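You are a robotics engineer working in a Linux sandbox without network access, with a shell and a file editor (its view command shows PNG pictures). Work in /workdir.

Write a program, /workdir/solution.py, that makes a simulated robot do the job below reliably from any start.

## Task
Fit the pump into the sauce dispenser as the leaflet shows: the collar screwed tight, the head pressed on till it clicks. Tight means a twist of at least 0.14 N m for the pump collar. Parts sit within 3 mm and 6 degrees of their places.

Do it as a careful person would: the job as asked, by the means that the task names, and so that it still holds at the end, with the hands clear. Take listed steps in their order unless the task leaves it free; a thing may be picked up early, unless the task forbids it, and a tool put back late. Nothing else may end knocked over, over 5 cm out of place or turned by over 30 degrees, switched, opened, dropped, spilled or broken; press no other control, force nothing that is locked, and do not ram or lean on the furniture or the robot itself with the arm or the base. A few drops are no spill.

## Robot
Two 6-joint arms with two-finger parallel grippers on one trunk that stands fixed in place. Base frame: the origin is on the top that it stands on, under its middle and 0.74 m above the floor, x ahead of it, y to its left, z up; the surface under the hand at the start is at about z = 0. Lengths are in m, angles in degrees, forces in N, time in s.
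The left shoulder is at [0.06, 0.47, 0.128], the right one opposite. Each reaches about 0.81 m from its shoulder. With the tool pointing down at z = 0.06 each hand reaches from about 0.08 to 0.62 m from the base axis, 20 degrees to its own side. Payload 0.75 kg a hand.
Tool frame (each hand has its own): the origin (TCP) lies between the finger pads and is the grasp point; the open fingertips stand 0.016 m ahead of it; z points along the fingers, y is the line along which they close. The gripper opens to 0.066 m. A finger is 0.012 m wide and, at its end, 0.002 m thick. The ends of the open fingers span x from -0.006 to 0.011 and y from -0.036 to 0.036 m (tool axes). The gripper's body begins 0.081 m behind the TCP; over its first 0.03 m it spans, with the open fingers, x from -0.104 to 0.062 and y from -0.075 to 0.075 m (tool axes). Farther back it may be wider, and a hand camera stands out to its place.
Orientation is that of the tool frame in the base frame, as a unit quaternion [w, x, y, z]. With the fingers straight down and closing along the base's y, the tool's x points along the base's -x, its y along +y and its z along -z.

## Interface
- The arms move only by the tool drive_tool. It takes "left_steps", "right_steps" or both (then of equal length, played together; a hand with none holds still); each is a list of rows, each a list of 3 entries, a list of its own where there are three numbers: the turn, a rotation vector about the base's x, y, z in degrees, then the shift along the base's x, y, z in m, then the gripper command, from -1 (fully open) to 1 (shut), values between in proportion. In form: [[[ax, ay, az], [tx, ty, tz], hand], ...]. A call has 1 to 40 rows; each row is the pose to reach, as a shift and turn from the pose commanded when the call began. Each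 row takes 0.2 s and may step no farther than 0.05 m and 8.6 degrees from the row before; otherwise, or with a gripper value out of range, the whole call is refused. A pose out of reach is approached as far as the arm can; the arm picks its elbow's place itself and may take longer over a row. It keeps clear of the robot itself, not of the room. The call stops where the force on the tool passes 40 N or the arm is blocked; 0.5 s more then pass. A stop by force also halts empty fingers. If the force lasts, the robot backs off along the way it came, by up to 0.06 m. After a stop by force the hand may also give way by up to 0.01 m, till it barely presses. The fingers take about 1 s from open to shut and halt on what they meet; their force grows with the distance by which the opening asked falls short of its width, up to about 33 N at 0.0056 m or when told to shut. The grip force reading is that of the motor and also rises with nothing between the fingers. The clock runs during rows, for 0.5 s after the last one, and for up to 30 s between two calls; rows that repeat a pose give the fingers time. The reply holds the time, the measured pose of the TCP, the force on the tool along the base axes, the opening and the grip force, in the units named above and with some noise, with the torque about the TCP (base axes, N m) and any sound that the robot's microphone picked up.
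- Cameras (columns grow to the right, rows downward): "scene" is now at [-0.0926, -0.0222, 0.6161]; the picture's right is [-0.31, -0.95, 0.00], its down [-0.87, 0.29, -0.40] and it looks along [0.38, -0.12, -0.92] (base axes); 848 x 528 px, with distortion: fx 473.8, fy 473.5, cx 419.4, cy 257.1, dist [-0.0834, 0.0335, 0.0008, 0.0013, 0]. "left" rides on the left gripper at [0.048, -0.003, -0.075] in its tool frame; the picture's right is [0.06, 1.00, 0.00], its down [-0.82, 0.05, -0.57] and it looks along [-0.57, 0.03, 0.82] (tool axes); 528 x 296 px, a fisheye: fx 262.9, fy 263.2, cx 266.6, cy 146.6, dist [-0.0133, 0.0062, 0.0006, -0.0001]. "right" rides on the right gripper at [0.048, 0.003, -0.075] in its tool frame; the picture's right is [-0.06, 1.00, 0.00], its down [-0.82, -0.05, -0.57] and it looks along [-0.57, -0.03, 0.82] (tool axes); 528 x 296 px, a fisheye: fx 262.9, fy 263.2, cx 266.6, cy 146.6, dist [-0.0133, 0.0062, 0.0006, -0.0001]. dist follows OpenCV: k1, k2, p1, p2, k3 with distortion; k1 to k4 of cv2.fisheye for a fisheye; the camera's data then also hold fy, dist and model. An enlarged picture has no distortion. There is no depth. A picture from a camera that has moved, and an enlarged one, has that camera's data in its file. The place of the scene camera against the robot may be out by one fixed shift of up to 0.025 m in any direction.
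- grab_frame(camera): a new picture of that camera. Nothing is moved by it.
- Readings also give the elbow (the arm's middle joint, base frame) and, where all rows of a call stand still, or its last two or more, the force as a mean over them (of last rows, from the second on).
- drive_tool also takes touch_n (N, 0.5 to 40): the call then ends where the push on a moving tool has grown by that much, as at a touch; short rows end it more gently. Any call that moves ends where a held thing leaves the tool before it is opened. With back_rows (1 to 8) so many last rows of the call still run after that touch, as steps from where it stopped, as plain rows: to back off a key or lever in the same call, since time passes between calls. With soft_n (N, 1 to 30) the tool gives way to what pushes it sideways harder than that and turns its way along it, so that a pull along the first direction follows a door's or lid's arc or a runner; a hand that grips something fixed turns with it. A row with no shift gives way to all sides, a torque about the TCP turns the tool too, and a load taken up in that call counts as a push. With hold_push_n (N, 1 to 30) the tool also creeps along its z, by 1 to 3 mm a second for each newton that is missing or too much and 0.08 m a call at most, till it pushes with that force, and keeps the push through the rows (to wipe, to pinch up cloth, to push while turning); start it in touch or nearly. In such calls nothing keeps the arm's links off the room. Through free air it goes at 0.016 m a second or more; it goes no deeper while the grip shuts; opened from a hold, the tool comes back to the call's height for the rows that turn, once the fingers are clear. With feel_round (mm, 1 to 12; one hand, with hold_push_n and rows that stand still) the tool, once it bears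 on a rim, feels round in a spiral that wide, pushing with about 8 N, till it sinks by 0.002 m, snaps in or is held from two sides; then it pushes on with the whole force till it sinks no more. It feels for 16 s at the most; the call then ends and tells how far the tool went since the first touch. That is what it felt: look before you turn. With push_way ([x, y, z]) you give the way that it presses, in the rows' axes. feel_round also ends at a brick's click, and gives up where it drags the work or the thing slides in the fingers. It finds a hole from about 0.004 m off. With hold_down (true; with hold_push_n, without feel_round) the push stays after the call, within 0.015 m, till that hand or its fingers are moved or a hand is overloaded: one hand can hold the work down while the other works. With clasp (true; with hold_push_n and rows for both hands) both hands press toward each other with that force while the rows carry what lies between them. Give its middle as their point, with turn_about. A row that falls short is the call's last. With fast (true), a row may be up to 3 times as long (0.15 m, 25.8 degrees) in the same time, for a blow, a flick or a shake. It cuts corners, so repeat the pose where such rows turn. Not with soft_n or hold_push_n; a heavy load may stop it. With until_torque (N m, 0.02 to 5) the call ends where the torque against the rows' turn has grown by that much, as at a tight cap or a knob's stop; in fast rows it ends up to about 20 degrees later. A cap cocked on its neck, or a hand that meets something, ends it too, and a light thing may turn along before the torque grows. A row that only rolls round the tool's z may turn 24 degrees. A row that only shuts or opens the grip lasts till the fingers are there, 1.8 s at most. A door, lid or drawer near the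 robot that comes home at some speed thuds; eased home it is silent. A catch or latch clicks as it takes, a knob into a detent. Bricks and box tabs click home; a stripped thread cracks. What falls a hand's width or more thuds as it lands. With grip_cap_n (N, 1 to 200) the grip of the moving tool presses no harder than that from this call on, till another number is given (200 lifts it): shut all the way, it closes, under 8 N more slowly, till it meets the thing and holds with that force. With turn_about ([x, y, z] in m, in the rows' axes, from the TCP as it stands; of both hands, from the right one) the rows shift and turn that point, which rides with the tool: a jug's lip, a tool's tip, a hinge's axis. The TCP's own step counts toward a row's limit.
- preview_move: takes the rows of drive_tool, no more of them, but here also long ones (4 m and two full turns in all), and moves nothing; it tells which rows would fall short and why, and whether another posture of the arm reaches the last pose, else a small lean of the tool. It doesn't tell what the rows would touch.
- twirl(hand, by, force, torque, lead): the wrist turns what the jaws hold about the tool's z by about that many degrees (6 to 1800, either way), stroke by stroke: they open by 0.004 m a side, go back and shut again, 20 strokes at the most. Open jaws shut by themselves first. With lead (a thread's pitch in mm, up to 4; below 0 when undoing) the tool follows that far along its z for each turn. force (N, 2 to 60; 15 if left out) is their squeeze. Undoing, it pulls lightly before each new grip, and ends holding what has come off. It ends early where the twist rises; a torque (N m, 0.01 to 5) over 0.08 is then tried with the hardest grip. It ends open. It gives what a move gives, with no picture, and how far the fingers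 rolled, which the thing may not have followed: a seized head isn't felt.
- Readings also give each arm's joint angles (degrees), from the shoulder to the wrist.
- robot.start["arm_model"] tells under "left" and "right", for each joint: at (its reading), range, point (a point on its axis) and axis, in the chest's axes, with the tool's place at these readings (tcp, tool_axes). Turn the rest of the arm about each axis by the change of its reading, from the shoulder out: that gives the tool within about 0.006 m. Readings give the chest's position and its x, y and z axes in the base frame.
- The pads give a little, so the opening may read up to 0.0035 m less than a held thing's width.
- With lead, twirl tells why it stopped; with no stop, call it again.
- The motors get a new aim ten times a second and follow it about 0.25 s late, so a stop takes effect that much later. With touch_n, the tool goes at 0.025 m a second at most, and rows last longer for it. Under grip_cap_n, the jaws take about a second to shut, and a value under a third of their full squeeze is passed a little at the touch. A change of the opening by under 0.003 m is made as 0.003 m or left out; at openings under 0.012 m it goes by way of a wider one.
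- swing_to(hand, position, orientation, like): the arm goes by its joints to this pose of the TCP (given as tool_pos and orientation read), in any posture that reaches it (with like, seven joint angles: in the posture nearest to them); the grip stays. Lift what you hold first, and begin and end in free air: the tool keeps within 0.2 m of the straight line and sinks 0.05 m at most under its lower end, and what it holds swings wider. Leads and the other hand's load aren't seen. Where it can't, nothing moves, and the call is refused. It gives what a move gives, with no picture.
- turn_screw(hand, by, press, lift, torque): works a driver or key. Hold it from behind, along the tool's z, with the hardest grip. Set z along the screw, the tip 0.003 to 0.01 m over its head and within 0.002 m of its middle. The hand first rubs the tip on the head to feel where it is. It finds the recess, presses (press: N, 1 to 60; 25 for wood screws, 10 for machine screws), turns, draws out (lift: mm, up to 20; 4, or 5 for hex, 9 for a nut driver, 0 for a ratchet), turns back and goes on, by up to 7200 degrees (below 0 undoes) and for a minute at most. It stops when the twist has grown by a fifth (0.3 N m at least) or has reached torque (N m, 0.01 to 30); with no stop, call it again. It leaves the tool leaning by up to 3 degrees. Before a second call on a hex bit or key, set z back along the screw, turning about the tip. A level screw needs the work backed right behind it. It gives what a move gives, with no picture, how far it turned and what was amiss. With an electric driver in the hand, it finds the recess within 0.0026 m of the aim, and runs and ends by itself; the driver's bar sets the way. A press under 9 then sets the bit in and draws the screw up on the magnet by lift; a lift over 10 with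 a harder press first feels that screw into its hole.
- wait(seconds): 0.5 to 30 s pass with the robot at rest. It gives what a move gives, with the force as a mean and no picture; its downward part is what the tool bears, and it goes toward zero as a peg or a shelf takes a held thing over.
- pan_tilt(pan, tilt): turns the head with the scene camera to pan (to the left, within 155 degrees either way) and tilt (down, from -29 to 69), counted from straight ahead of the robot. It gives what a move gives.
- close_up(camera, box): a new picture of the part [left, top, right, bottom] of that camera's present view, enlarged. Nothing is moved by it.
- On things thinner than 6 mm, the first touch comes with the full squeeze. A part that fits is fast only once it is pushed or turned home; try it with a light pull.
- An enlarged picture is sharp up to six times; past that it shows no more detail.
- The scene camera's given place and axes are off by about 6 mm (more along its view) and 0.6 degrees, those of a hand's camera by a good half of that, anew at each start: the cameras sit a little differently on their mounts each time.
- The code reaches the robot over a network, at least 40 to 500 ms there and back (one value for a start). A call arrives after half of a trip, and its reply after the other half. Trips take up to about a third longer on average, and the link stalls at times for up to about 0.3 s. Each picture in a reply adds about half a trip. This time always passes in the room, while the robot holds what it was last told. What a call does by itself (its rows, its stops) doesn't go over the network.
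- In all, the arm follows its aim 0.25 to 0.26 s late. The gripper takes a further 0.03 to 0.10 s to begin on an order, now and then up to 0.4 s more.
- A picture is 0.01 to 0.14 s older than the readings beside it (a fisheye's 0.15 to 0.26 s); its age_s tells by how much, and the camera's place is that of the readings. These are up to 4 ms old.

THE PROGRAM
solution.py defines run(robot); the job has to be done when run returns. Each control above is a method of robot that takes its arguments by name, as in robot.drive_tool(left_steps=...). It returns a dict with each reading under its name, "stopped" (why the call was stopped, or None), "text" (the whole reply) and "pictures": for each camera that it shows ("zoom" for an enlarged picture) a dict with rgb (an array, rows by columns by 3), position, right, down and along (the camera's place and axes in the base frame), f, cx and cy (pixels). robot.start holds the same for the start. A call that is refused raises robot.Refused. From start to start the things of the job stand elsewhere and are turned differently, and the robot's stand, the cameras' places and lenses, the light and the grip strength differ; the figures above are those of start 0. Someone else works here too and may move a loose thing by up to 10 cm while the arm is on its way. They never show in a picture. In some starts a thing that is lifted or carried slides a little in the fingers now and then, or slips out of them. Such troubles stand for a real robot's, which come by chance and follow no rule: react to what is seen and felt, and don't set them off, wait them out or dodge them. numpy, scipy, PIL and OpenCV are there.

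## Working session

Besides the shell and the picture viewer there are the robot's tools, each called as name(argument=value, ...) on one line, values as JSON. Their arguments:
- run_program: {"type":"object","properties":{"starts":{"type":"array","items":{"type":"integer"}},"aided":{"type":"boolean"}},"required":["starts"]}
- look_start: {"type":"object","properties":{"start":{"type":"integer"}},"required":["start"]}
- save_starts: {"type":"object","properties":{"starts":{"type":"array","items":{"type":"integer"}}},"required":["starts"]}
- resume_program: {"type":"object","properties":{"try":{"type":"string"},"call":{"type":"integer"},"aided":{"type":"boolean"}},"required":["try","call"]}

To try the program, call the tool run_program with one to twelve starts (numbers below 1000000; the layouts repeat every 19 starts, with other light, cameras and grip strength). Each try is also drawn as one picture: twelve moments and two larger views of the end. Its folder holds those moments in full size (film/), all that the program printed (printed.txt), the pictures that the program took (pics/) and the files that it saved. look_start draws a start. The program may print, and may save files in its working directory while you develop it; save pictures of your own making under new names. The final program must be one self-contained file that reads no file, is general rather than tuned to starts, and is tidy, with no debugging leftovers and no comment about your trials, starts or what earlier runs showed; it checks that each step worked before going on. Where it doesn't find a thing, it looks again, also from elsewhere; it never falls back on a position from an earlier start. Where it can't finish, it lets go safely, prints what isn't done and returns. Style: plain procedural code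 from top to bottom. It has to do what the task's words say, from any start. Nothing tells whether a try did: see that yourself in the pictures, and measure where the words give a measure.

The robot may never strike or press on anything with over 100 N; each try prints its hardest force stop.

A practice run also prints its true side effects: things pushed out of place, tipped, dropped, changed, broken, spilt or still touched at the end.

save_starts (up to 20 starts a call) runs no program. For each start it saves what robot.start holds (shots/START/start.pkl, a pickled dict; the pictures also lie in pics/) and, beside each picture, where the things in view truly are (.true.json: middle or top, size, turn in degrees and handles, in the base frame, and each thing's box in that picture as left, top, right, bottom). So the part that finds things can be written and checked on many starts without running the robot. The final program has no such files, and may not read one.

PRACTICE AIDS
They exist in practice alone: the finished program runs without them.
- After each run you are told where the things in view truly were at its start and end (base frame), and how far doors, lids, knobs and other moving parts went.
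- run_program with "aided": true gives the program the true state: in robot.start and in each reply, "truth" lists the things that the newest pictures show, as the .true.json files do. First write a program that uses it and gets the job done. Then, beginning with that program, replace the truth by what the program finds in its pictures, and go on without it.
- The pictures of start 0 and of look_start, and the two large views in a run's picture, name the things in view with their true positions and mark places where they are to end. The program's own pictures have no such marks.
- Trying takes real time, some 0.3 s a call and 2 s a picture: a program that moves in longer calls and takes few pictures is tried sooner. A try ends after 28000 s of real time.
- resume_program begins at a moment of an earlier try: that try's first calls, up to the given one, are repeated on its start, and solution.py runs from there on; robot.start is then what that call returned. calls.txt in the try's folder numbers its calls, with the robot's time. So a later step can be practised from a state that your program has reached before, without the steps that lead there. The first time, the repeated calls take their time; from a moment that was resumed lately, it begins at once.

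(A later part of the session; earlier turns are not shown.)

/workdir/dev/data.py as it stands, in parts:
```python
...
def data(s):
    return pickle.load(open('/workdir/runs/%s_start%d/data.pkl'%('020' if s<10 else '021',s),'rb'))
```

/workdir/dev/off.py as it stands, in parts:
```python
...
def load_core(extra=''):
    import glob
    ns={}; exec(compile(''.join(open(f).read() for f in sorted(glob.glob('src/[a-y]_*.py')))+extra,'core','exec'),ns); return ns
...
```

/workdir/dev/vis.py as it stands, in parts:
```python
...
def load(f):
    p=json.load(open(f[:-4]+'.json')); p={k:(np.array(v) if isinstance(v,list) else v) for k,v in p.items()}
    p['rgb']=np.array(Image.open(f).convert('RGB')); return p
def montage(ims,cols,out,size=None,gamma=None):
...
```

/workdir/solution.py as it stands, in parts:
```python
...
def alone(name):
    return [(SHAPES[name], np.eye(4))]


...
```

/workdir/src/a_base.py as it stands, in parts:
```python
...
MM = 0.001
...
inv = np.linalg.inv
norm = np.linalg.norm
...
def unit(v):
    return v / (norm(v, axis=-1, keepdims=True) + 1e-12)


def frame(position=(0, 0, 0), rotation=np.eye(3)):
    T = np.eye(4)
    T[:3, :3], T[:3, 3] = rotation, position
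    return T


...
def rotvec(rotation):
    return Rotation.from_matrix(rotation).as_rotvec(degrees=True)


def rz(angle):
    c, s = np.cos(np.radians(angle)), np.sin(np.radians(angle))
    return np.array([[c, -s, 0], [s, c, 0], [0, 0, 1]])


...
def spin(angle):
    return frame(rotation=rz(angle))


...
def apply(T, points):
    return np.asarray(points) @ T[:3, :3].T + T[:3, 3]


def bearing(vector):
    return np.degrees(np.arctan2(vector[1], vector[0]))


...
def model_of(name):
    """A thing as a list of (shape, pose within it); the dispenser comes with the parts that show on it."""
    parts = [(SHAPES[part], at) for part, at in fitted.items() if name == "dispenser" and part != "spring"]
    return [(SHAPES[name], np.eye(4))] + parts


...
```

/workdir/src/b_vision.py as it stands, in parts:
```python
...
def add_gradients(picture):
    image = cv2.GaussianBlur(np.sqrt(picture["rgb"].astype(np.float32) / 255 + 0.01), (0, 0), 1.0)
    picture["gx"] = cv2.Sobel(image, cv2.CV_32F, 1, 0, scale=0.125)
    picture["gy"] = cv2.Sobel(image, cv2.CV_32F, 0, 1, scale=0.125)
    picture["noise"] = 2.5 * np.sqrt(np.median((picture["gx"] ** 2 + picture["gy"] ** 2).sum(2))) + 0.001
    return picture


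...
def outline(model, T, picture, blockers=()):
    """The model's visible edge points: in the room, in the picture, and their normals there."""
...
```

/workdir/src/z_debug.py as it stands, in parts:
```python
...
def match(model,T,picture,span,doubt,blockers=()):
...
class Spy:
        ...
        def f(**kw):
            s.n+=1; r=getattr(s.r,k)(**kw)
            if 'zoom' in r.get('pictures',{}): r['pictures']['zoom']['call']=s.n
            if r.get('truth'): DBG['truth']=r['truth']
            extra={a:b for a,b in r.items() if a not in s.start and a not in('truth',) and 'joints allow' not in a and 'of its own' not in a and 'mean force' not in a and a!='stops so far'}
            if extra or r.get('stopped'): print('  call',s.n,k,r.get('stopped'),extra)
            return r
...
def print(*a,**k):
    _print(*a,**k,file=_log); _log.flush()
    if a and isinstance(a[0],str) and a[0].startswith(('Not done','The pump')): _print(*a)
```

View /workdir/pics/m.png

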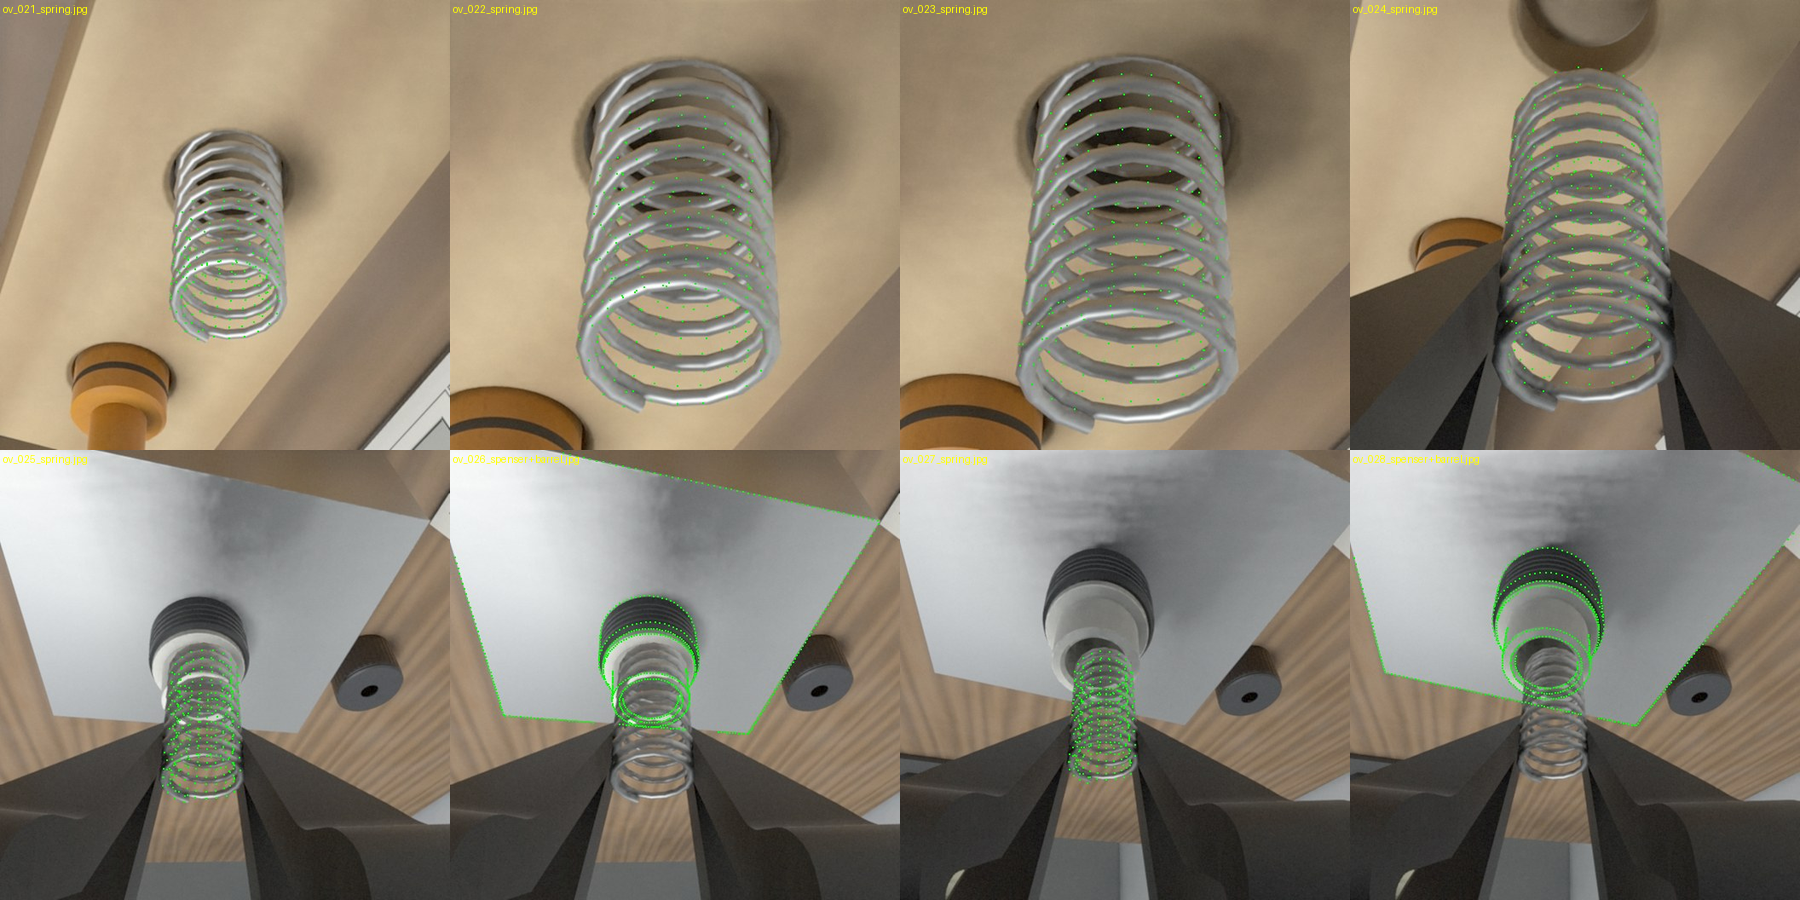

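```bash
cd /workdir; cat > dev/sp1.py <<'EOF'
from dev.off import *
import cv2,glob
from PIL import Image
ns=load_core(); globals().update(ns); np.set_printoptions(precision=2,suppress=True,linewidth=200)
def rec(run,n):
    d=pickle.load(open(f'runs/{run}/ov_{n:03d}.pkl','rb'))
    if 'rgb' not in d: d['rgb']=np.array(Image.open(f'runs/{run}/pics/{d["call"]:03d}_zoom.png').convert('RGB'))
    return d,add_gradients(dict(d['cam'],rgb=d['rgb']))
def draw(p,model,T,blockers=(),k=2):
    im=cv2.resize((255*(p['rgb']/255.)**0.8).astype(np.uint8),None,fx=k,fy=k,interpolation=cv2.INTER_CUBIC)
    for u in outline(model,T,p,blockers)[1]: cv2.circle(im,tuple(((u+.5)*k-.5).round().astype(int).tolist()),1,(0,255,0),-1)
    return im
if __name__=='__main__':
    from dev.vis import montage
    ims=[]
    for run,n in (('010_start15',22),('010_start11',22)):
        d,p=rec(run,n); im=cv2.resize(p['rgb'],None,fx=2,fy=2,interpolation=cv2.INTER_CUBIC); ims.append(im[:,150:950])
        print(bearing(d['T'][:,0]),apply(inv(d['U']),p['T'][:3,3])*1e3,p['f'])
    montage(ims,2,'pics/m.png')
EOF
python3 -m dev.sp1
```

```text
Traceback (most recent call last):
  File "/workdir/dev/sp1.py", line 17, in <module>
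    d,p=rec(run,n); im=cv2.resize(p['rgb'],None,fx=2,fy=2,interpolation=cv2.INTER_CUBIC); ims.append(im[:,150:950])
        ~~~^^^^^^^
  File "/workdir/dev/sp1.py", line 7, in rec
    if 'rgb' not in d: d['rgb']=np.array(Image.open(f'runs/{run}/pics/{d["call"]:03d}_zoom.png').convert('RGB'))
                                         ~~~~~~~~~~^^^^^^^^^^^^^^^^^^^^^^^^^^^^^^^^^^^^^^^^^^^^^
FileNotFoundError: [Errno 2] No such file or directory: 'runs/010_start15/pics/055_zoom.png'
```

View /workdir/pics/m.png

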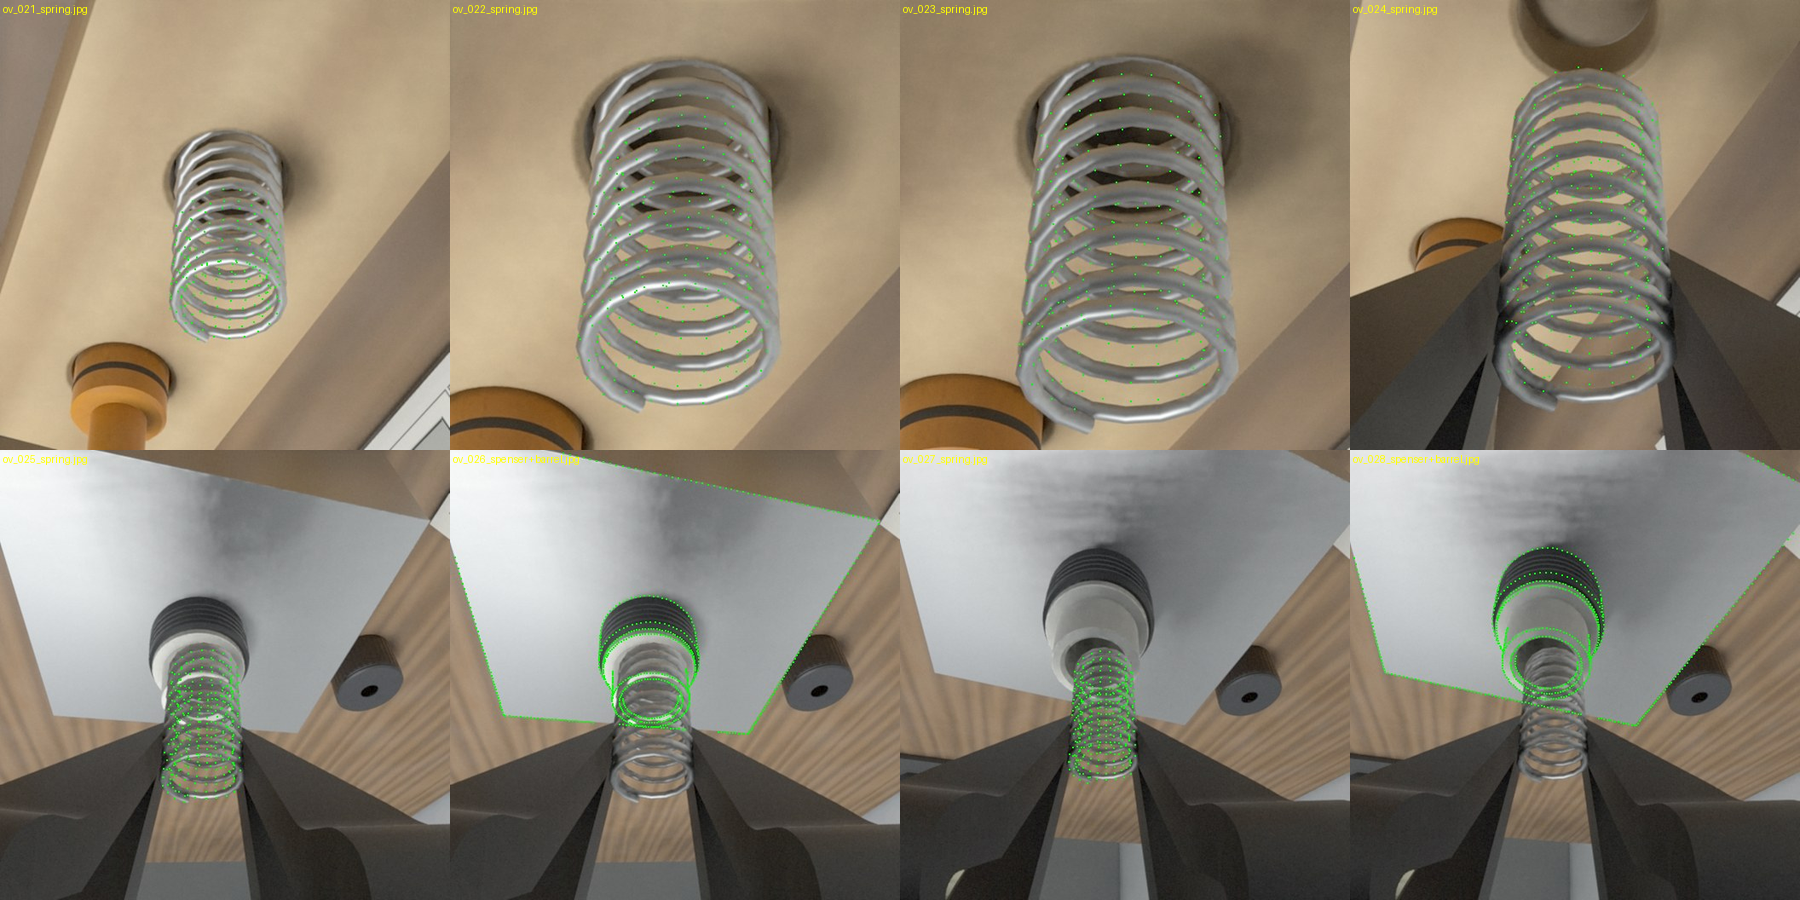

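```bash
cd /workdir; ls runs/010_start15/pics | tr '\n' ' ' | head -c 900; python3 - <<'EOF'
s=open('dev/sp1.py').read()
s=s.replace("""d['rgb']=np.array(Image.open(f'runs/{run}/pics/{d["call"]:03d}_zoom.png').convert('RGB'))""","""
        im=np.array(Image.open(glob.glob(f'runs/{run}/ov_{n:03d}_*.jpg')[0]).convert('RGB')); f=im.astype(int)
        m=cv2.dilate((2*f[...,1]-f[...,0]-f[...,2]>45).astype(np.uint8),np.ones((3,3),np.uint8))
        d['rgb']=(255*(cv2.inpaint(im,m,2,cv2.INPAINT_TELEA)/255.)**(1/0.6)).astype(np.uint8)""")
open('dev/sp1.py','w').write(s)
EOF
python3 -m dev.sp1
```

```text
000_left.json 000_left.png 000_right.json 000_right.png 000_scene.json 000_scene.png 001_zoom.json 001_zoom.png 002_zoom.json 002_zoom.png 007_zoom.json 007_zoom.png 011_zoom.json 011_zoom.png 021_zoom.json 021_zoom.png 025_zoom.json 025_zoom.png 027_zoom.json 027_zoom.png 034_zoom.json 034_zoom.png 042_zoom.json 042_zoom.png 049_zoom.json 049_zoom.png 051_zoom.json 051_zoom.png 054_zoom.json 054_zoom.png 056_zoom.json 056_zoom.png 060_zoom.json 060_zoom.png 064_zoom.json 064_zoom.png 068_zoom.json 068_zoom.png 071_zoom.json 071_zoom.png 075_zoom.json 075_zoom.png 078_zoom.json 078_zoom.png 085_zoom.json 085_zoom.png 093_zoom.json 093_zoom.png 095_zoom.json 095_zoom.png 098_zoom.json 098_zoom.png 100_zoom.json 100_zoom.png 104_zoom.json 104_zoom.png 107_zoom.json 107_zoom.png 113_zoom.json 113_zoom.png 117_zoom.json 117_zoom.png 120_zoom.json 120_zoom.png 123_zoom.json 123_zoom.png 125_z-97.7660362560611 [-78.0197 -45.3737 107.4061] 1245.4
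-100.67162888040936 [-85.1062 -47.9062 109.527 ] 1278.4
```

View /workdir/pics/m.png

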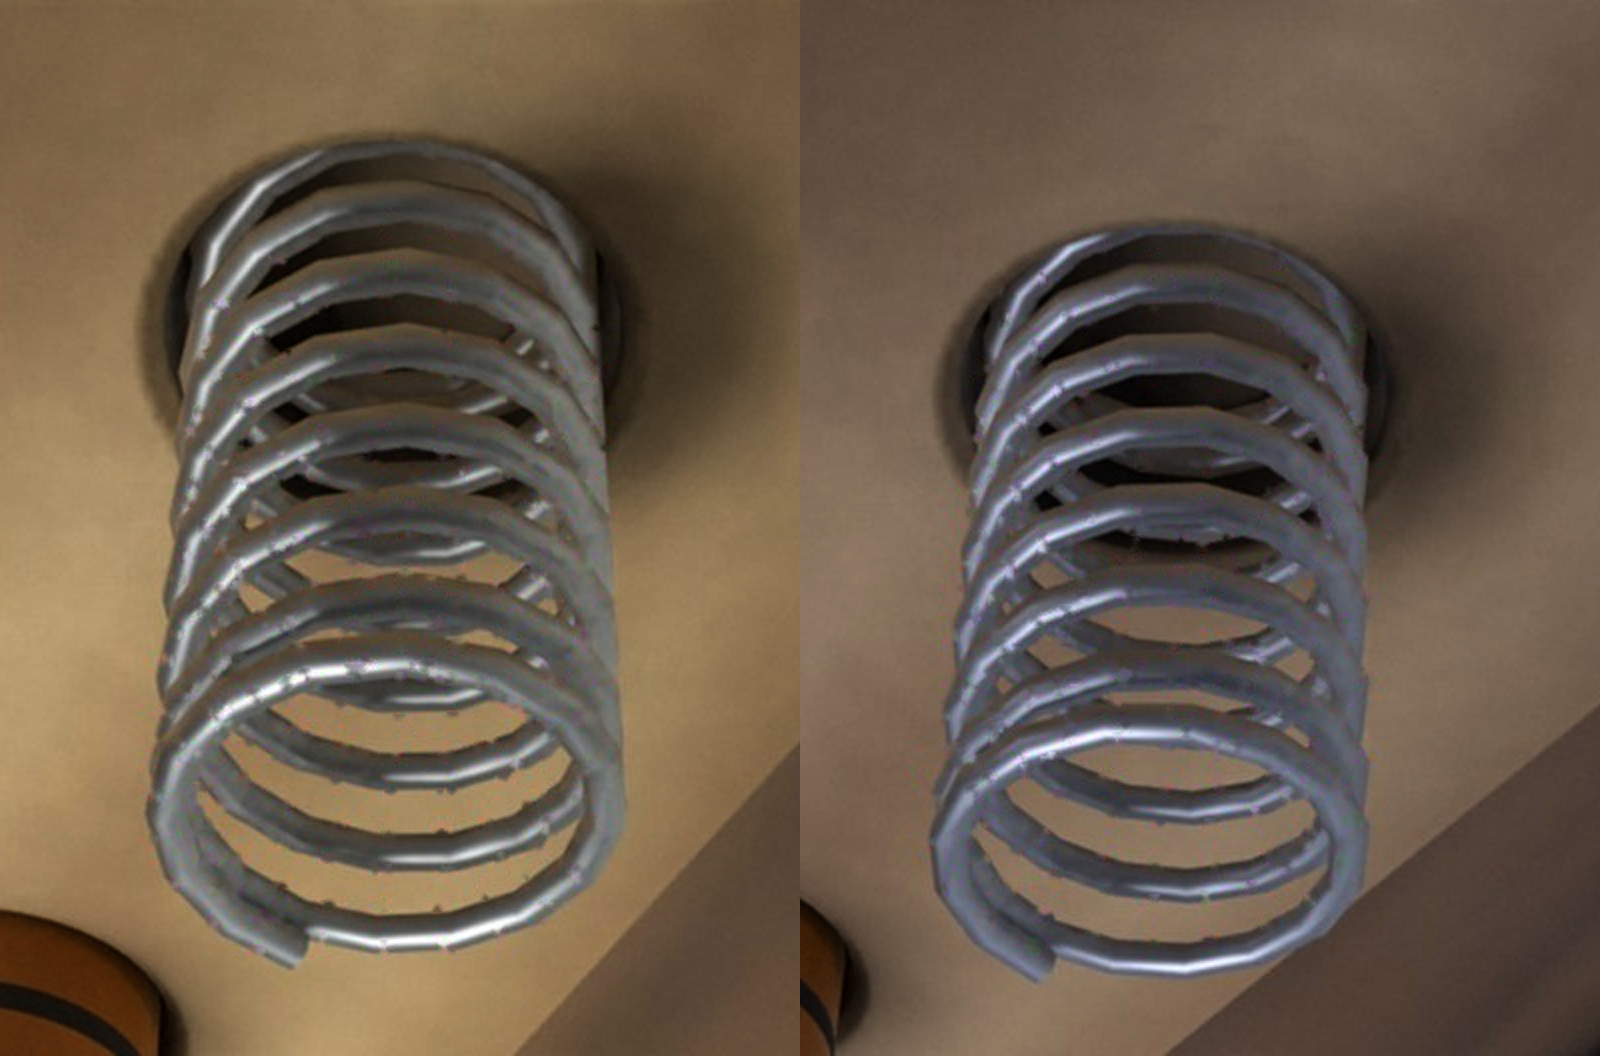

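```bash
cd /workdir; python3 - <<'EOF'
s=open('dev/sp1.py').read()
a=s.index("    if 'rgb' not in d:"); b=s.index("    return d,add")
s=s[:a]+"""    if 'rgb' not in d: d['rgb']=np.array(Image.open(f'runs/{run}/pics/{d["call"]-1:03d}_zoom.png').convert('RGB'))\n"""+s[b:]
open('dev/sp1.py','w').write(s)
EOF
cat > dev/sp2.py <<'EOF'
from dev.sp1 import *
from dev.vis import montage
from scipy.optimize import minimize
def wire(n,N,e,r,R,z0,k=3):
    t=np.arange(int(round(N*n))+1)/n; a=2*np.pi*(t-t[-1])
    V=np.column_stack([R*np.cos(a),R*np.sin(a),np.interp(t,[0,1,N-1,N],[z0,z0+e,40-z0-e,40-z0])])
    f=(np.arange(k)+.5)/k
    P=(V[:-1,None]+(V[1:]-V[:-1])[:,None]*f[:,None]).reshape(-1,3); D=np.repeat(unit(V[1:]-V[:-1]),k,0)
    return P,D,r
oc=ns['curves']
def curves2(shape,eye):
    if 'w' not in shape: return oc(shape,eye)
    P,D,r=shape['w']; side=unit(np.cross(D,eye-P))*r
    near=(unit(P[:,:2])@unit(eye[:2])>0.35)|(P[:,2]>37)
    return np.vstack([(P+side)[near],(P-side)[near]]),np.vstack([D[near]]*2)
ns['curves']=curves2
recs=[rec('010_start15',22),rec('010_start11',22),rec('010_start15',23),rec('010_start11',23)]
if __name__=='__main__':
  best=[]
  for n in (12,14,16):
    for N,e in ((9,2),(9,1.5),(9,2.5),(10,2),(8,2),(9.5,2)):
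        qs=[]
        for d,p in recs[:2]:
            m=[(dict(w=wire(n,N,e,1,9,1)),np.eye(4))]
            qs.append(max((match(m,d['U']@spin(y),p,0.003,(5,5,5,3,3,10),d['blockers'])[1],y) for y in (-12,0,12)))
        print(n,N,e,np.array(qs).ravel(),flush=True)
EOF
python3 -m dev.sp2
```

```text
Traceback (most recent call last):
  File "/workdir/dev/sp2.py", line 17, in <module>
    recs=[rec('010_start15',22),rec('010_start11',22),rec('010_start15',23),rec('010_start11',23)]
                                                      ~~~^^^^^^^^^^^^^^^^^^
  File "/workdir/dev/sp1.py", line 7, in rec
    if 'rgb' not in d: d['rgb']=np.array(Image.open(f'runs/{run}/pics/{d["call"]-1:03d}_zoom.png').convert('RGB'))
                                         ~~~~~~~~~~^^^^^^^^^^^^^^^^^^^^^^^^^^^^^^^^^^^^^^^^^^^^^^^
FileNotFoundError: [Errno 2] No such file or directory: 'runs/010_start15/pics/057_zoom.png'
```

```bash
cd /workdir; python3 - <<'EOF'
s=open('dev/sp1.py').read()
a=s.index("    if 'rgb' not in d:"); b=s.index("    return d,add")
s=s[:a]+"""    if 'rgb' not in d:
        fs=glob.glob(f'runs/{run}/pics/*_zoom.json')
        f=min(fs,key=lambda f:(lambda j:abs(j['f']-d['cam']['f'])+1e3*norm(np.array(j['position'])-d['cam']['T'][:3,3]))(json.load(open(f))))
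        d['rgb']=np.array(Image.open(f[:-4]+'png').convert('RGB'))\n"""+s[b:]
open('dev/sp1.py','w').write(s)
EOF
python3 -m dev.sp2
```

```text
12 9 2 [ 0.2629  0.      0.313  12.    ]
12 9 1.5 [0.2924 0.     0.291  0.    ]
12 9 2.5 [  0.2759 -12.       0.2964   0.    ]
12 10 2 [  0.2492  12.       0.2388 -12.    ]
12 8 2 [ 0.2518 12.      0.3029  0.    ]
12 9.5 2 [ 0.2682 12.      0.27   12.    ]
14 9 2 [  0.2918   0.       0.3155 -12.    ]
14 9 1.5 [ 0.3088 12.      0.334  12.    ]
14 9 2.5 [  0.2729   0.       0.299  -12.    ]
14 10 2 [  0.2402 -12.       0.2489   0.    ]
14 8 2 [  0.2571   0.       0.2958 -12.    ]
14 9.5 2 [  0.2585   0.       0.279  -12.    ]
16 9 2 [  0.3282 -12.       0.3259   0.    ]
16 9 1.5 [  0.3319 -12.       0.3356  12.    ]
16 9 2.5 [ 0.2926  0.      0.3006 12.    ]
16 10 2 [ 0.2582 12.      0.249  12.    ]
16 8 2 [ 0.278  12.      0.3062  0.    ]
16 9.5 2 [  0.2728 -12.       0.2888   0.    ]
```

```bash
cd /workdir; cat > dev/sp3.py <<'EOF'
from dev.sp1 import *
from dev.vis import montage
def coarse(p,T,mm):
    k=min(1,norm(T[:3,3]-p['T'][:3,3])/(mm*MM)/p['f'])
    rgb=cv2.resize(p['rgb'],None,fx=k,fy=k,interpolation=cv2.INTER_AREA)
    return add_gradients(dict(rgb=rgb,T=p['T'],f=p['f']*k,cx=(p['cx']+.5)*k-.5,cy=(p['cy']+.5)*k-.5))
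oc=ns['curves']
def curves2(shape,eye):
    P,D=oc(shape,eye)
    if 'coils' in shape:
        Q,E=oc(dict(step=shape['step'],rings=shape['coils']),eye)
        side=unit(np.cross(E,eye-Q))
        P=np.vstack([P,Q+side,Q-side]);D=np.vstack([D,E,E])
    return P,D
ns['curves']=curves2
S=dict(step=1,coils=[(8.9,38.2),(8.9,1.6)],tubes=[(8,9.85,2,37)])
mm=float(sys.argv[1]); ims=[]
for run in ('010_start15','010_start11'):
    for n in (21,22,23,24,25,27,29,31):
        d,p=rec(run,n); m=[(S,np.eye(4))]
        c=coarse(p,d['U'],mm)
        tool=[b for b in d['blockers'] if 'lines' in b[0] and b[0]['step']==0.5]; tool=min(tool,key=lambda b:norm(b[1][:3,3]-d['U'][:3,3]))[1]
        res=[]
        for k in range(4):
            T0=d['U']@frame(np.random.RandomState(k).randn(3)*0.002*(k>0))
            U,q=match(m,T0,c,0.005,(5,5,5,4,4,0.01),d['blockers']); res.append((q,U))
        q,U=max(res,key=lambda r:r[0]); H=inv(tool)@U
        print(run,n,'q',np.array([r[0] for r in res]),'spread %.1f'%max(norm((r[1]-U)[:3,3])*1e3 for r in res),'room',U[:3,3]*1e3,np.degrees(U[:2,2]),'tool',H[:3,3]*1e3,np.degrees(H[:2,2]))
        im=draw(p,m,U,d['blockers'],1); ims.append(im)
montage(ims,4,'pics/m.png',size=(450,450))
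EOF
python3 -m dev.sp3 0.25; python3 -m dev.sp3 0.4
```

```text
010_start15 21 q [0.4798 0.4638 0.466  0.4585] spread 1.3 room [304.2996 159.1835  20.4146] [ 3.4836 -2.4053] tool [ 17.2448  -1.4976 106.288 ] [-28.0382   1.9721]
010_start15 22 q [0.4461 0.433  0.4401 0.4499] spread 1.6 room [302.1249 161.3901  20.9734] [ 3.9692 -2.5291] tool [19.9176 -1.1587 59.3082] [-25.3114   2.2657]
010_start15 23 q [0.4069 0.4058 0.4083 0.401 ] spread 0.3 room [301.4288 163.089   22.9251] [ 3.6472 -3.7418] tool [20.1819 -1.0835 32.644 ] [-25.3492   2.1191]
010_start15 24 q [0.4434 0.4408 0.4425 0.4411] spread 0.0 room [302.004  162.6201  62.1681] [ 4.0661 -1.4538] tool [18.5776 -1.0307 29.1247] [-22.6269   2.968 ]
010_start15 25 q [0.3846 0.4241 0.423  0.383 ] spread 2.4 room [230.2881   5.4209 159.7579] [-0.3812  0.4753] tool [20.694  -1.0156 32.225 ] [-25.0127   2.0254]
010_start15 27 q [0.4524 0.4327 0.4302 0.4324] spread 1.1 room [237.3494 -29.965  145.9391] [2.3099 4.4006] tool [18.2158 -1.0644 31.0046] [-21.2552   2.4345]
010_start15 29 q [0.4555 0.499  0.4564 0.4566] spread 1.5 room [236.1566 -31.8447 143.5176] [-0.2018  6.1564] tool [18.1731 -0.891  30.7212] [-19.8992   2.027 ]
010_start15 31 q [0.5073 0.4751 0.4749 0.475 ] spread 1.5 room [235.3193 -34.889  142.7899] [-0.1384  7.238 ] tool [18.1713 -0.9034 30.6381] [-19.7688   1.989 ]
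010_start11 21 q [0.4983 0.5447 0.5322 0.4875] spread 2.0 room [280.1425 219.0732  25.8609] [-2.4174  0.761 ] tool [ 20.597    3.8186 102.5031] [-23.9904  -2.5517]
010_start11 22 q [0.4769 0.4832 0.4755 0.4907] spread 0.7 room [279.4218 217.6721  26.8712] [-2.448   0.4619] tool [10.8585 -0.1838 61.8671] [-22.813   -0.3331]
010_start11 23 q [0.4254 0.3933 0.4226 0.3904] spread 0.9 room [277.9718 217.4963  26.9047] [-2.1857 -0.4111] tool [14.9777 -1.3618 34.5743] [-22.279    1.0755]
010_start11 24 q [0.4263 0.425  0.4261 0.4252] spread 0.0 room [276.9401 220.6942  67.0809] [-0.8259 -2.6361] tool [17.7971 -0.5034 32.7218] [-23.9179   1.4122]
010_start11 25 q [0.4101 0.4094 0.411  0.4118] spread 3.5 room [225.3464  46.9533 153.2162] [-0.1099 -0.2068] tool [17.4064 -0.2237 36.088 ] [-25.7572   1.7816]
010_start11 27 q [0.4512 0.4539 0.4523 0.4503] spread 3.6 room [233.3745   0.672  150.3012] [-3.3491  2.4696] tool [15.0088  0.333  38.9671] [-24.4335   0.9532]
010_start11 29 q [0.4718 0.4713 0.4718 0.4712] spread 0.0 room [231.6573   6.1586 145.4676] [-2.7099  1.2962] tool [17.3289 -0.1752 36.2504] [-25.7161   1.5896]
010_start11 31 q [0.4747 0.4741 0.4104 0.4745] spread 4.7 room [231.107    2.0927 146.1387] [-2.9166  2.539 ] tool [17.3012 -0.2284 36.2615] [-25.5925   1.7992]
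010_start15 21 q [0.5283 0.511  0.5099 0.503 ] spread 1.6 room [304.6112 158.5929  19.7354] [ 3.3104 -2.1923] tool [ 16.9425  -1.4205 107.188 ] [-27.8106   1.8893]
010_start15 22 q [0.5322 0.5254 0.5216 0.5203] spread 1.9 room [302.4236 161.2305  24.4173] [2.1361 0.3964] tool [18.3637 -0.97   56.2219] [-22.2177   1.7032]
010_start15 23 q [0.4393 0.4392 0.4353 0.4341] spread 0.5 room [302.0971 161.381   24.0777] [ 4.2032 -3.0275] tool [18.0532 -1.0655 32.2429] [-24.9133   2.8929]
010_start15 24 q [0.4562 0.4452 0.4225 0.4052] spread 1.0 room [302.323  161.7146  61.3819] [1.9934 2.6719] tool [17.9538 -1.0503 30.1971] [-18.3463   2.4975]
010_start15 25 q [0.5023 0.4956 0.5006 0.5012] spread 1.0 room [230.5519   3.4922 161.9243] [-0.6297  4.796 ] tool [17.9896 -1.0802 31.1458] [-21.0835   2.6909]
010_start15 27 q [0.4921 0.4923 0.4927 0.4905] spread 0.1 room [237.3426 -29.9726 145.9337] [2.4647 4.4722] tool [18.2136 -1.0732 31.0117] [-21.2354   2.6043]
010_start15 29 q [0.4921 0.4926 0.493  0.4919] spread 0.0 room [236.2255 -32.2232 142.2083] [2.0251 1.5052] tool [18.4107 -0.9542 32.0636] [-24.6163   2.6126]
010_start15 31 q [0.4987 0.4979 0.5092 0.5132] spread 1.6 room [235.278  -34.8261 142.8719] [-0.0422  7.1867] tool [18.1989 -0.9222 30.532 ] [-19.8431   2.063 ]
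010_start11 21 q [0.5677 0.5565 0.5633 0.5592] spread 0.9 room [280.3267 219.2564  23.3001] [-0.7733 -4.1784] tool [ 21.8323   4.0746 104.7467] [-28.613   -2.5823]
010_start11 22 q [0.581  0.5683 0.5712 0.5652] spread 1.9 room [279.5442 217.5105  27.3202] [-3.4644  2.1721] tool [10.4964 -0.1079 61.5419] [-21.0075  -0.7253]
010_start11 23 q [0.4286 0.4192 0.4264 0.4135] spread 1.2 room [278.0735 217.4128  26.1576] [-0.6833 -3.7183] tool [15.1697 -1.3373 35.3079] [-25.5673   1.3601]
010_start11 24 q [0.3761 0.3818 0.3723 0.3744] spread 0.1 room [276.9069 220.5832  66.9521] [-0.6743 -2.5564] tool [17.7585 -0.5787 32.873 ] [-23.8942   1.5818]
010_start11 25 q [0.449  0.4484 0.4481 0.4481] spread 0.1 room [225.4589  46.9031 153.2156] [-0.2827 -0.0944] tool [17.3311 -0.1356 36.1297] [-25.6112   1.6584]
010_start11 27 q [0.4448 0.4445 0.4468 0.443 ] spread 0.4 room [231.7436   3.5506 151.6264] [-2.268   1.8312] tool [17.2071 -0.2168 36.2162] [-25.2808   1.7776]
010_start11 29 q [0.4638 0.4644 0.4644 0.4637] spread 0.1 room [231.6248   6.0372 145.4772] [-2.6038  1.5779] tool [17.2305 -0.2443 36.2882] [-25.5052   1.78  ]
010_start11 31 q [0.4579 0.4583 0.4579 0.4578] spread 0.1 room [231.0964   2.0051 146.1959] [-2.877   2.9311] tool [17.2024 -0.2624 36.2496] [-25.2675   1.9602]
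```

View /workdir/pics/m.png

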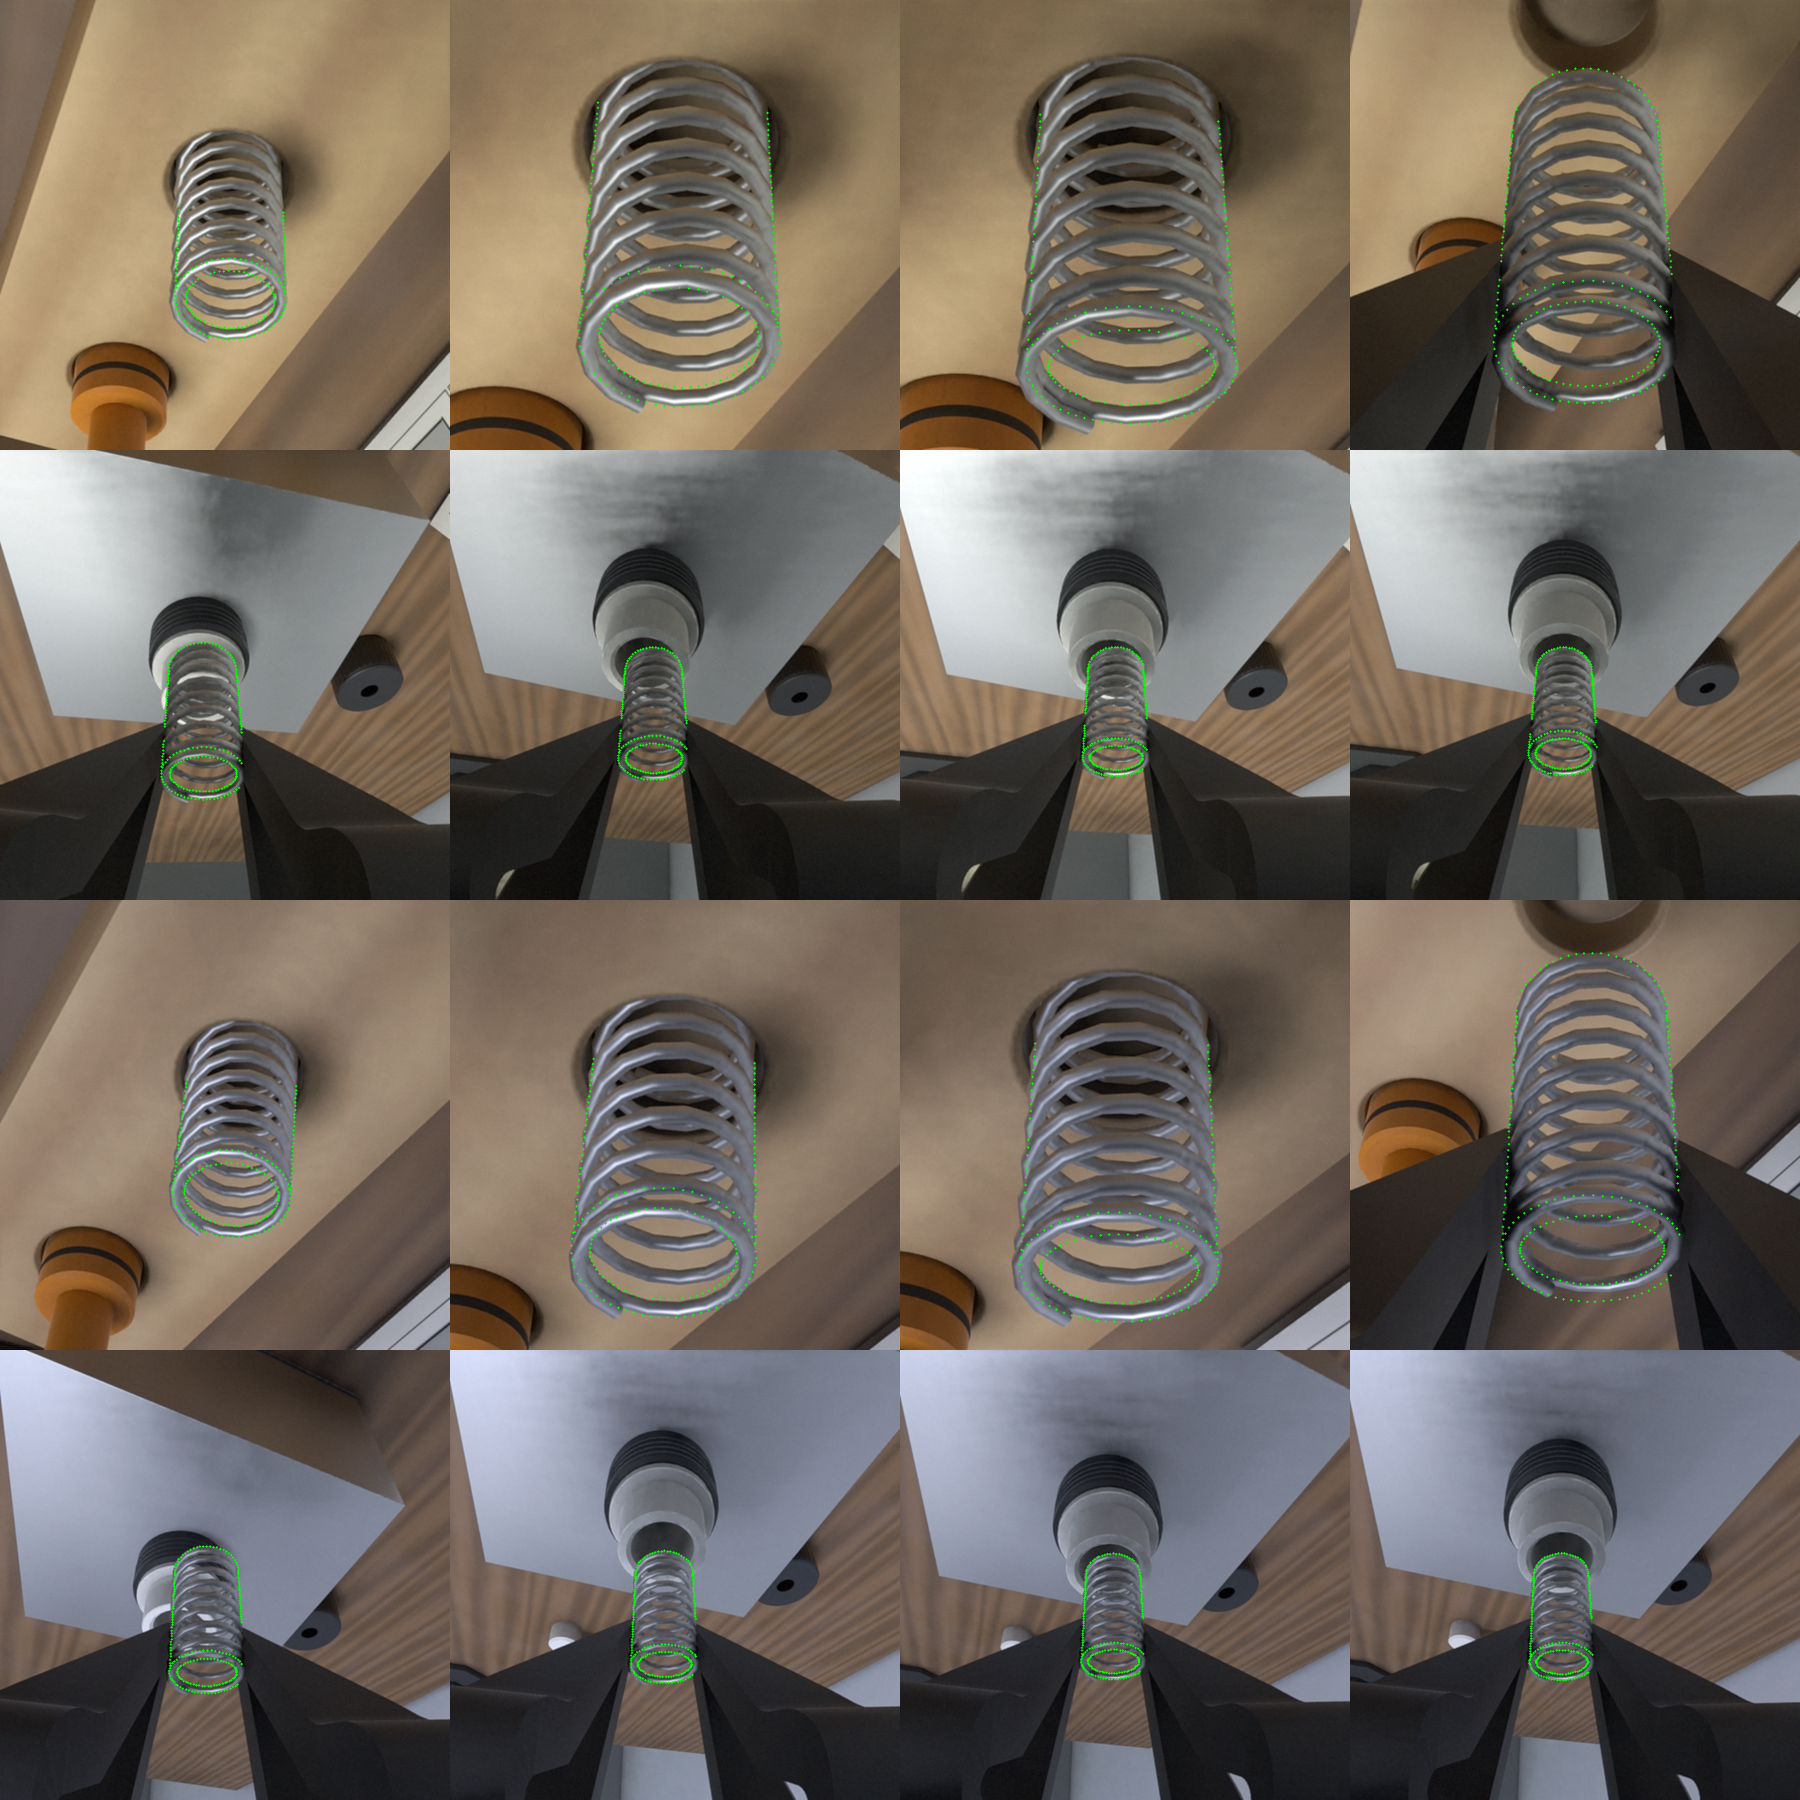

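```bash
cd /workdir; cat > dev/h1.py <<'EOF'
from dev.off import *
from dev.data import *
ns=load_core(); globals().update(ns); np.set_printoptions(precision=1,suppress=True,linewidth=200)
def tp(truth,name):
    for t in truth:
        if name in t['name']: return frame([*t['centre'][:2],t['foot_top_z'][0]],rz(t['yaw']))
R=[]
for s in range(19):
    for k in data(s)['kept']:
        if k['tag']!='hand_dispenser': continue
        z=add_gradients(dict(k['pic'])); D=tp(k['truth'],'dispenser'); h=z['camera']
        U,q=match(alone('dispenser') if 'alone' in ns else model_of('dispenser'),D,z,0.04,(30,30,30,5,5,5))
        tool=D@inv(U)@k['read'][h]; e=inv(k['read'][h])@tool
        R.append(np.r_[e[:3,3]*1e3,rotvec(e[:3,:3])])
        print(s,h,'q %.2f'%q,'tool',R[-1][:3],'room',(tool-k['read'][h])[:3,3]*1e3,'rot',R[-1][3:],'q6 %.0f'%k['reply'][h+'_joint angles'][-1])
R=np.array(R); print(R.mean(0),R.std(0)); np.set_printoptions(precision=2); print(np.corrcoef(R.T)[:3,3:])
EOF
python3 -m dev.h1
```

```text
0 left q 0.74 tool [5.4 7.6 2.6] room [ 6.4  5.8 -4.5] rot [-0.8  2.4  3.6] q6 -2
0 right q 0.80 tool [ 5.7 -5.1  0.4] room [ 3.7 -6.2 -2.6] rot [-1.8  2.   2.1] q6 -6
1 left q 0.74 tool [-1.3 -6.5 -1.1] room [-5.2 -3.9  1.6] rot [ 0.1 -1.7 -3.5] q6 1
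1 right q 0.73 tool [ 5.  -3.1 -4.6] room [-0.4 -7.1  2.2] rot [-3.8  0.6  5.7] q6 2
2 left q 0.74 tool [ 3.3  2.  -3.2] room [0.8 4.6 1.7] rot [1.5 0.5 1.8] q6 7
2 right q 0.67 tool [ 0.3  8.  -1.9] room [-8.   1.   1.7] rot [-3.3 -0.9  1.2] q6 2
3 left q 0.74 tool [ 2.1  5.1 -0.6] room [ 4.3  3.4 -0.3] rot [-0.4  0.5 -1.8] q6 1
3 right q 0.78 tool [-1.4  6.4 -2.4] room [-6.1  2.   2.8] rot [-1.2 -1.2 -1.4] q6 -10
4 left q 0.78 tool [-1.6 -5.5 -3.6] room [-4.7 -2.8  3.9] rot [ 1.6 -1.4 -4.7] q6 9
4 right q 0.79 tool [1.8 0.6 2.5] room [-0.8 -0.3 -3. ] rot [-0.8 -0.5  0.4] q6 -15
5 left q 0.82 tool [-6.5 -5.5  0.5] room [-3.7 -7.3  2.2] rot [-2.9 -1.9  1.8] q6 -2
5 right q 0.80 tool [-8.4 -6.2  5.9] room [10.4  5.5 -2.1] rot [ 0.1  1.1 -3.7] q6 16
6 left q 0.81 tool [ 0.4 -2.3  0.4] room [-2.3 -0.4 -0.5] rot [ 0.6 -0.8  1.2] q6 11
6 right q 0.75 tool [-6.3 12.5 -2.3] room [-10.8   7.9   4.6] rot [-2.3 -2.4  1.9] q6 7
7 left q 0.70 tool [0.7 4.1 5. ] room [ 4.3  0.8 -4.9] rot [-2.6  1.7  1.9] q6 -9
7 right q 0.75 tool [-5.7  7.5 -3.8] room [-4.7  6.9  5.8] rot [-1.2 -2.8  0.3] q6 -2
8 left q 0.80 tool [ 0.5 -3.9  0.4] room [-3.6 -1.7 -0.5] rot [ 0.1 -0.5 -0.5] q6 -6
8 right q 0.74 tool [ 3.4 -4.  -0.9] room [ 1.7 -5.  -0.5] rot [-1.7  0.8 -0.4] q6 -2
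9 left q 0.79 tool [-6.  -9.4 -0. ] room [-7.7 -7.6  2.5] rot [-0.8 -2.3 -1.2] q6 8
9 right q 0.75 tool [-3.3  0.6  2. ] room [ 0.4  3.9 -0.6] rot [ 1.3 -0.7 -2.6] q6 3
10 left q 0.73 tool [8.8 5.2 2.7] room [ 3.2  8.  -6. ] rot [-0.1  3.4  2.4] q6 -8
10 right q 0.70 tool [-2.7  1.4 -1.5] room [-0.9  2.2  2.4] rot [-0.4 -1.   1.2] q6 -10
11 left q 0.77 tool [ 7.   4.4 -0.5] room [ 2.5  7.5 -2.3] rot [ 0.9  2.2 -1.3] q6 -11
11 right q 0.71 tool [-1.5  1.5  0.5] room [-1.1  1.9  0.1] rot [ 1.8 -0.8 -1. ] q6 -10
12 left q 0.81 tool [ 4.1  4.2 -1.6] room [ 2.9  5.4 -0.1] rot [0.7 1.1 1.3] q6 10
12 right q 0.71 tool [ 2.4 -5.7  4. ] room [ 5.4 -2.1 -4.7] rot [ 1.2  1.4 -2.7] q6 2
13 left q 0.78 tool [-0.6 -2.2  1.1] room [-1.4 -1.9 -0.8] rot [-0.6 -0.7 -1.9] q6 -5
13 right q 0.72 tool [-0.8  2.7  0.4] room [-1.3  2.5 -0.1] rot [ 1.  -1.5 -1.4] q6 11
14 left q 0.78 tool [-0.3  0.7  1. ] room [ 0.9 -0.2 -0.8] rot [-0.8 -0.4 -0.3] q6 4
14 right q 0.87 tool [2.9 0.7 2. ] room [-1.8 -0.8 -3. ] rot [-0.5  0.1  0.5] q6 10
15 left q 0.79 tool [ 0.7 -0.6  0.2] room [-0.7  0.4 -0.4] rot [0.4 0.3 7.1] q6 -8
15 right q 0.74 tool [-0.6  5.6 -4.3] room [-5.6  0.3  4.3] rot [-2.9 -0.9  2.3] q6 -14
16 left q 0.74 tool [-0.4  0.9  1.7] room [ 1.1 -0.8 -1.4] rot [-1.8  0.3  2.6] q6 -7
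16 right q 0.81 tool [-6.   6.5  0.4] room [-4.9  7.1  2. ] rot [ 1.6 -0.8 -5.9] q6 -12
17 left q 0.71 tool [2.7 0.4 2.1] room [-0.   1.7 -3. ] rot [-0.1  0.6  1.1] q6 -13
17 right q 0.80 tool [-6.3  9.1 -0.2] room [-5.   9.4  2.7] rot [ 0.7 -2.1 -1.5] q6 6
18 left q 0.76 tool [ 1.2 -0.8  0. ] room [-1.   0.9 -0.5] rot [ 0.3  0.4 -2.9] q6 1
18 right q 0.76 tool [-9.  11.3 -0.2] room [-8.8 10.7  3.8] rot [ 0.4 -2.3 -1.3] q6 4
[-0.3  1.3  0.1 -0.4 -0.2  0. ] [4.2 5.3 2.4 1.4 1.5 2.6]
[[-0.05  0.79  0.4 ]
 [-0.06 -0.11  0.14]
 [ 0.19  0.44 -0.14]]
```

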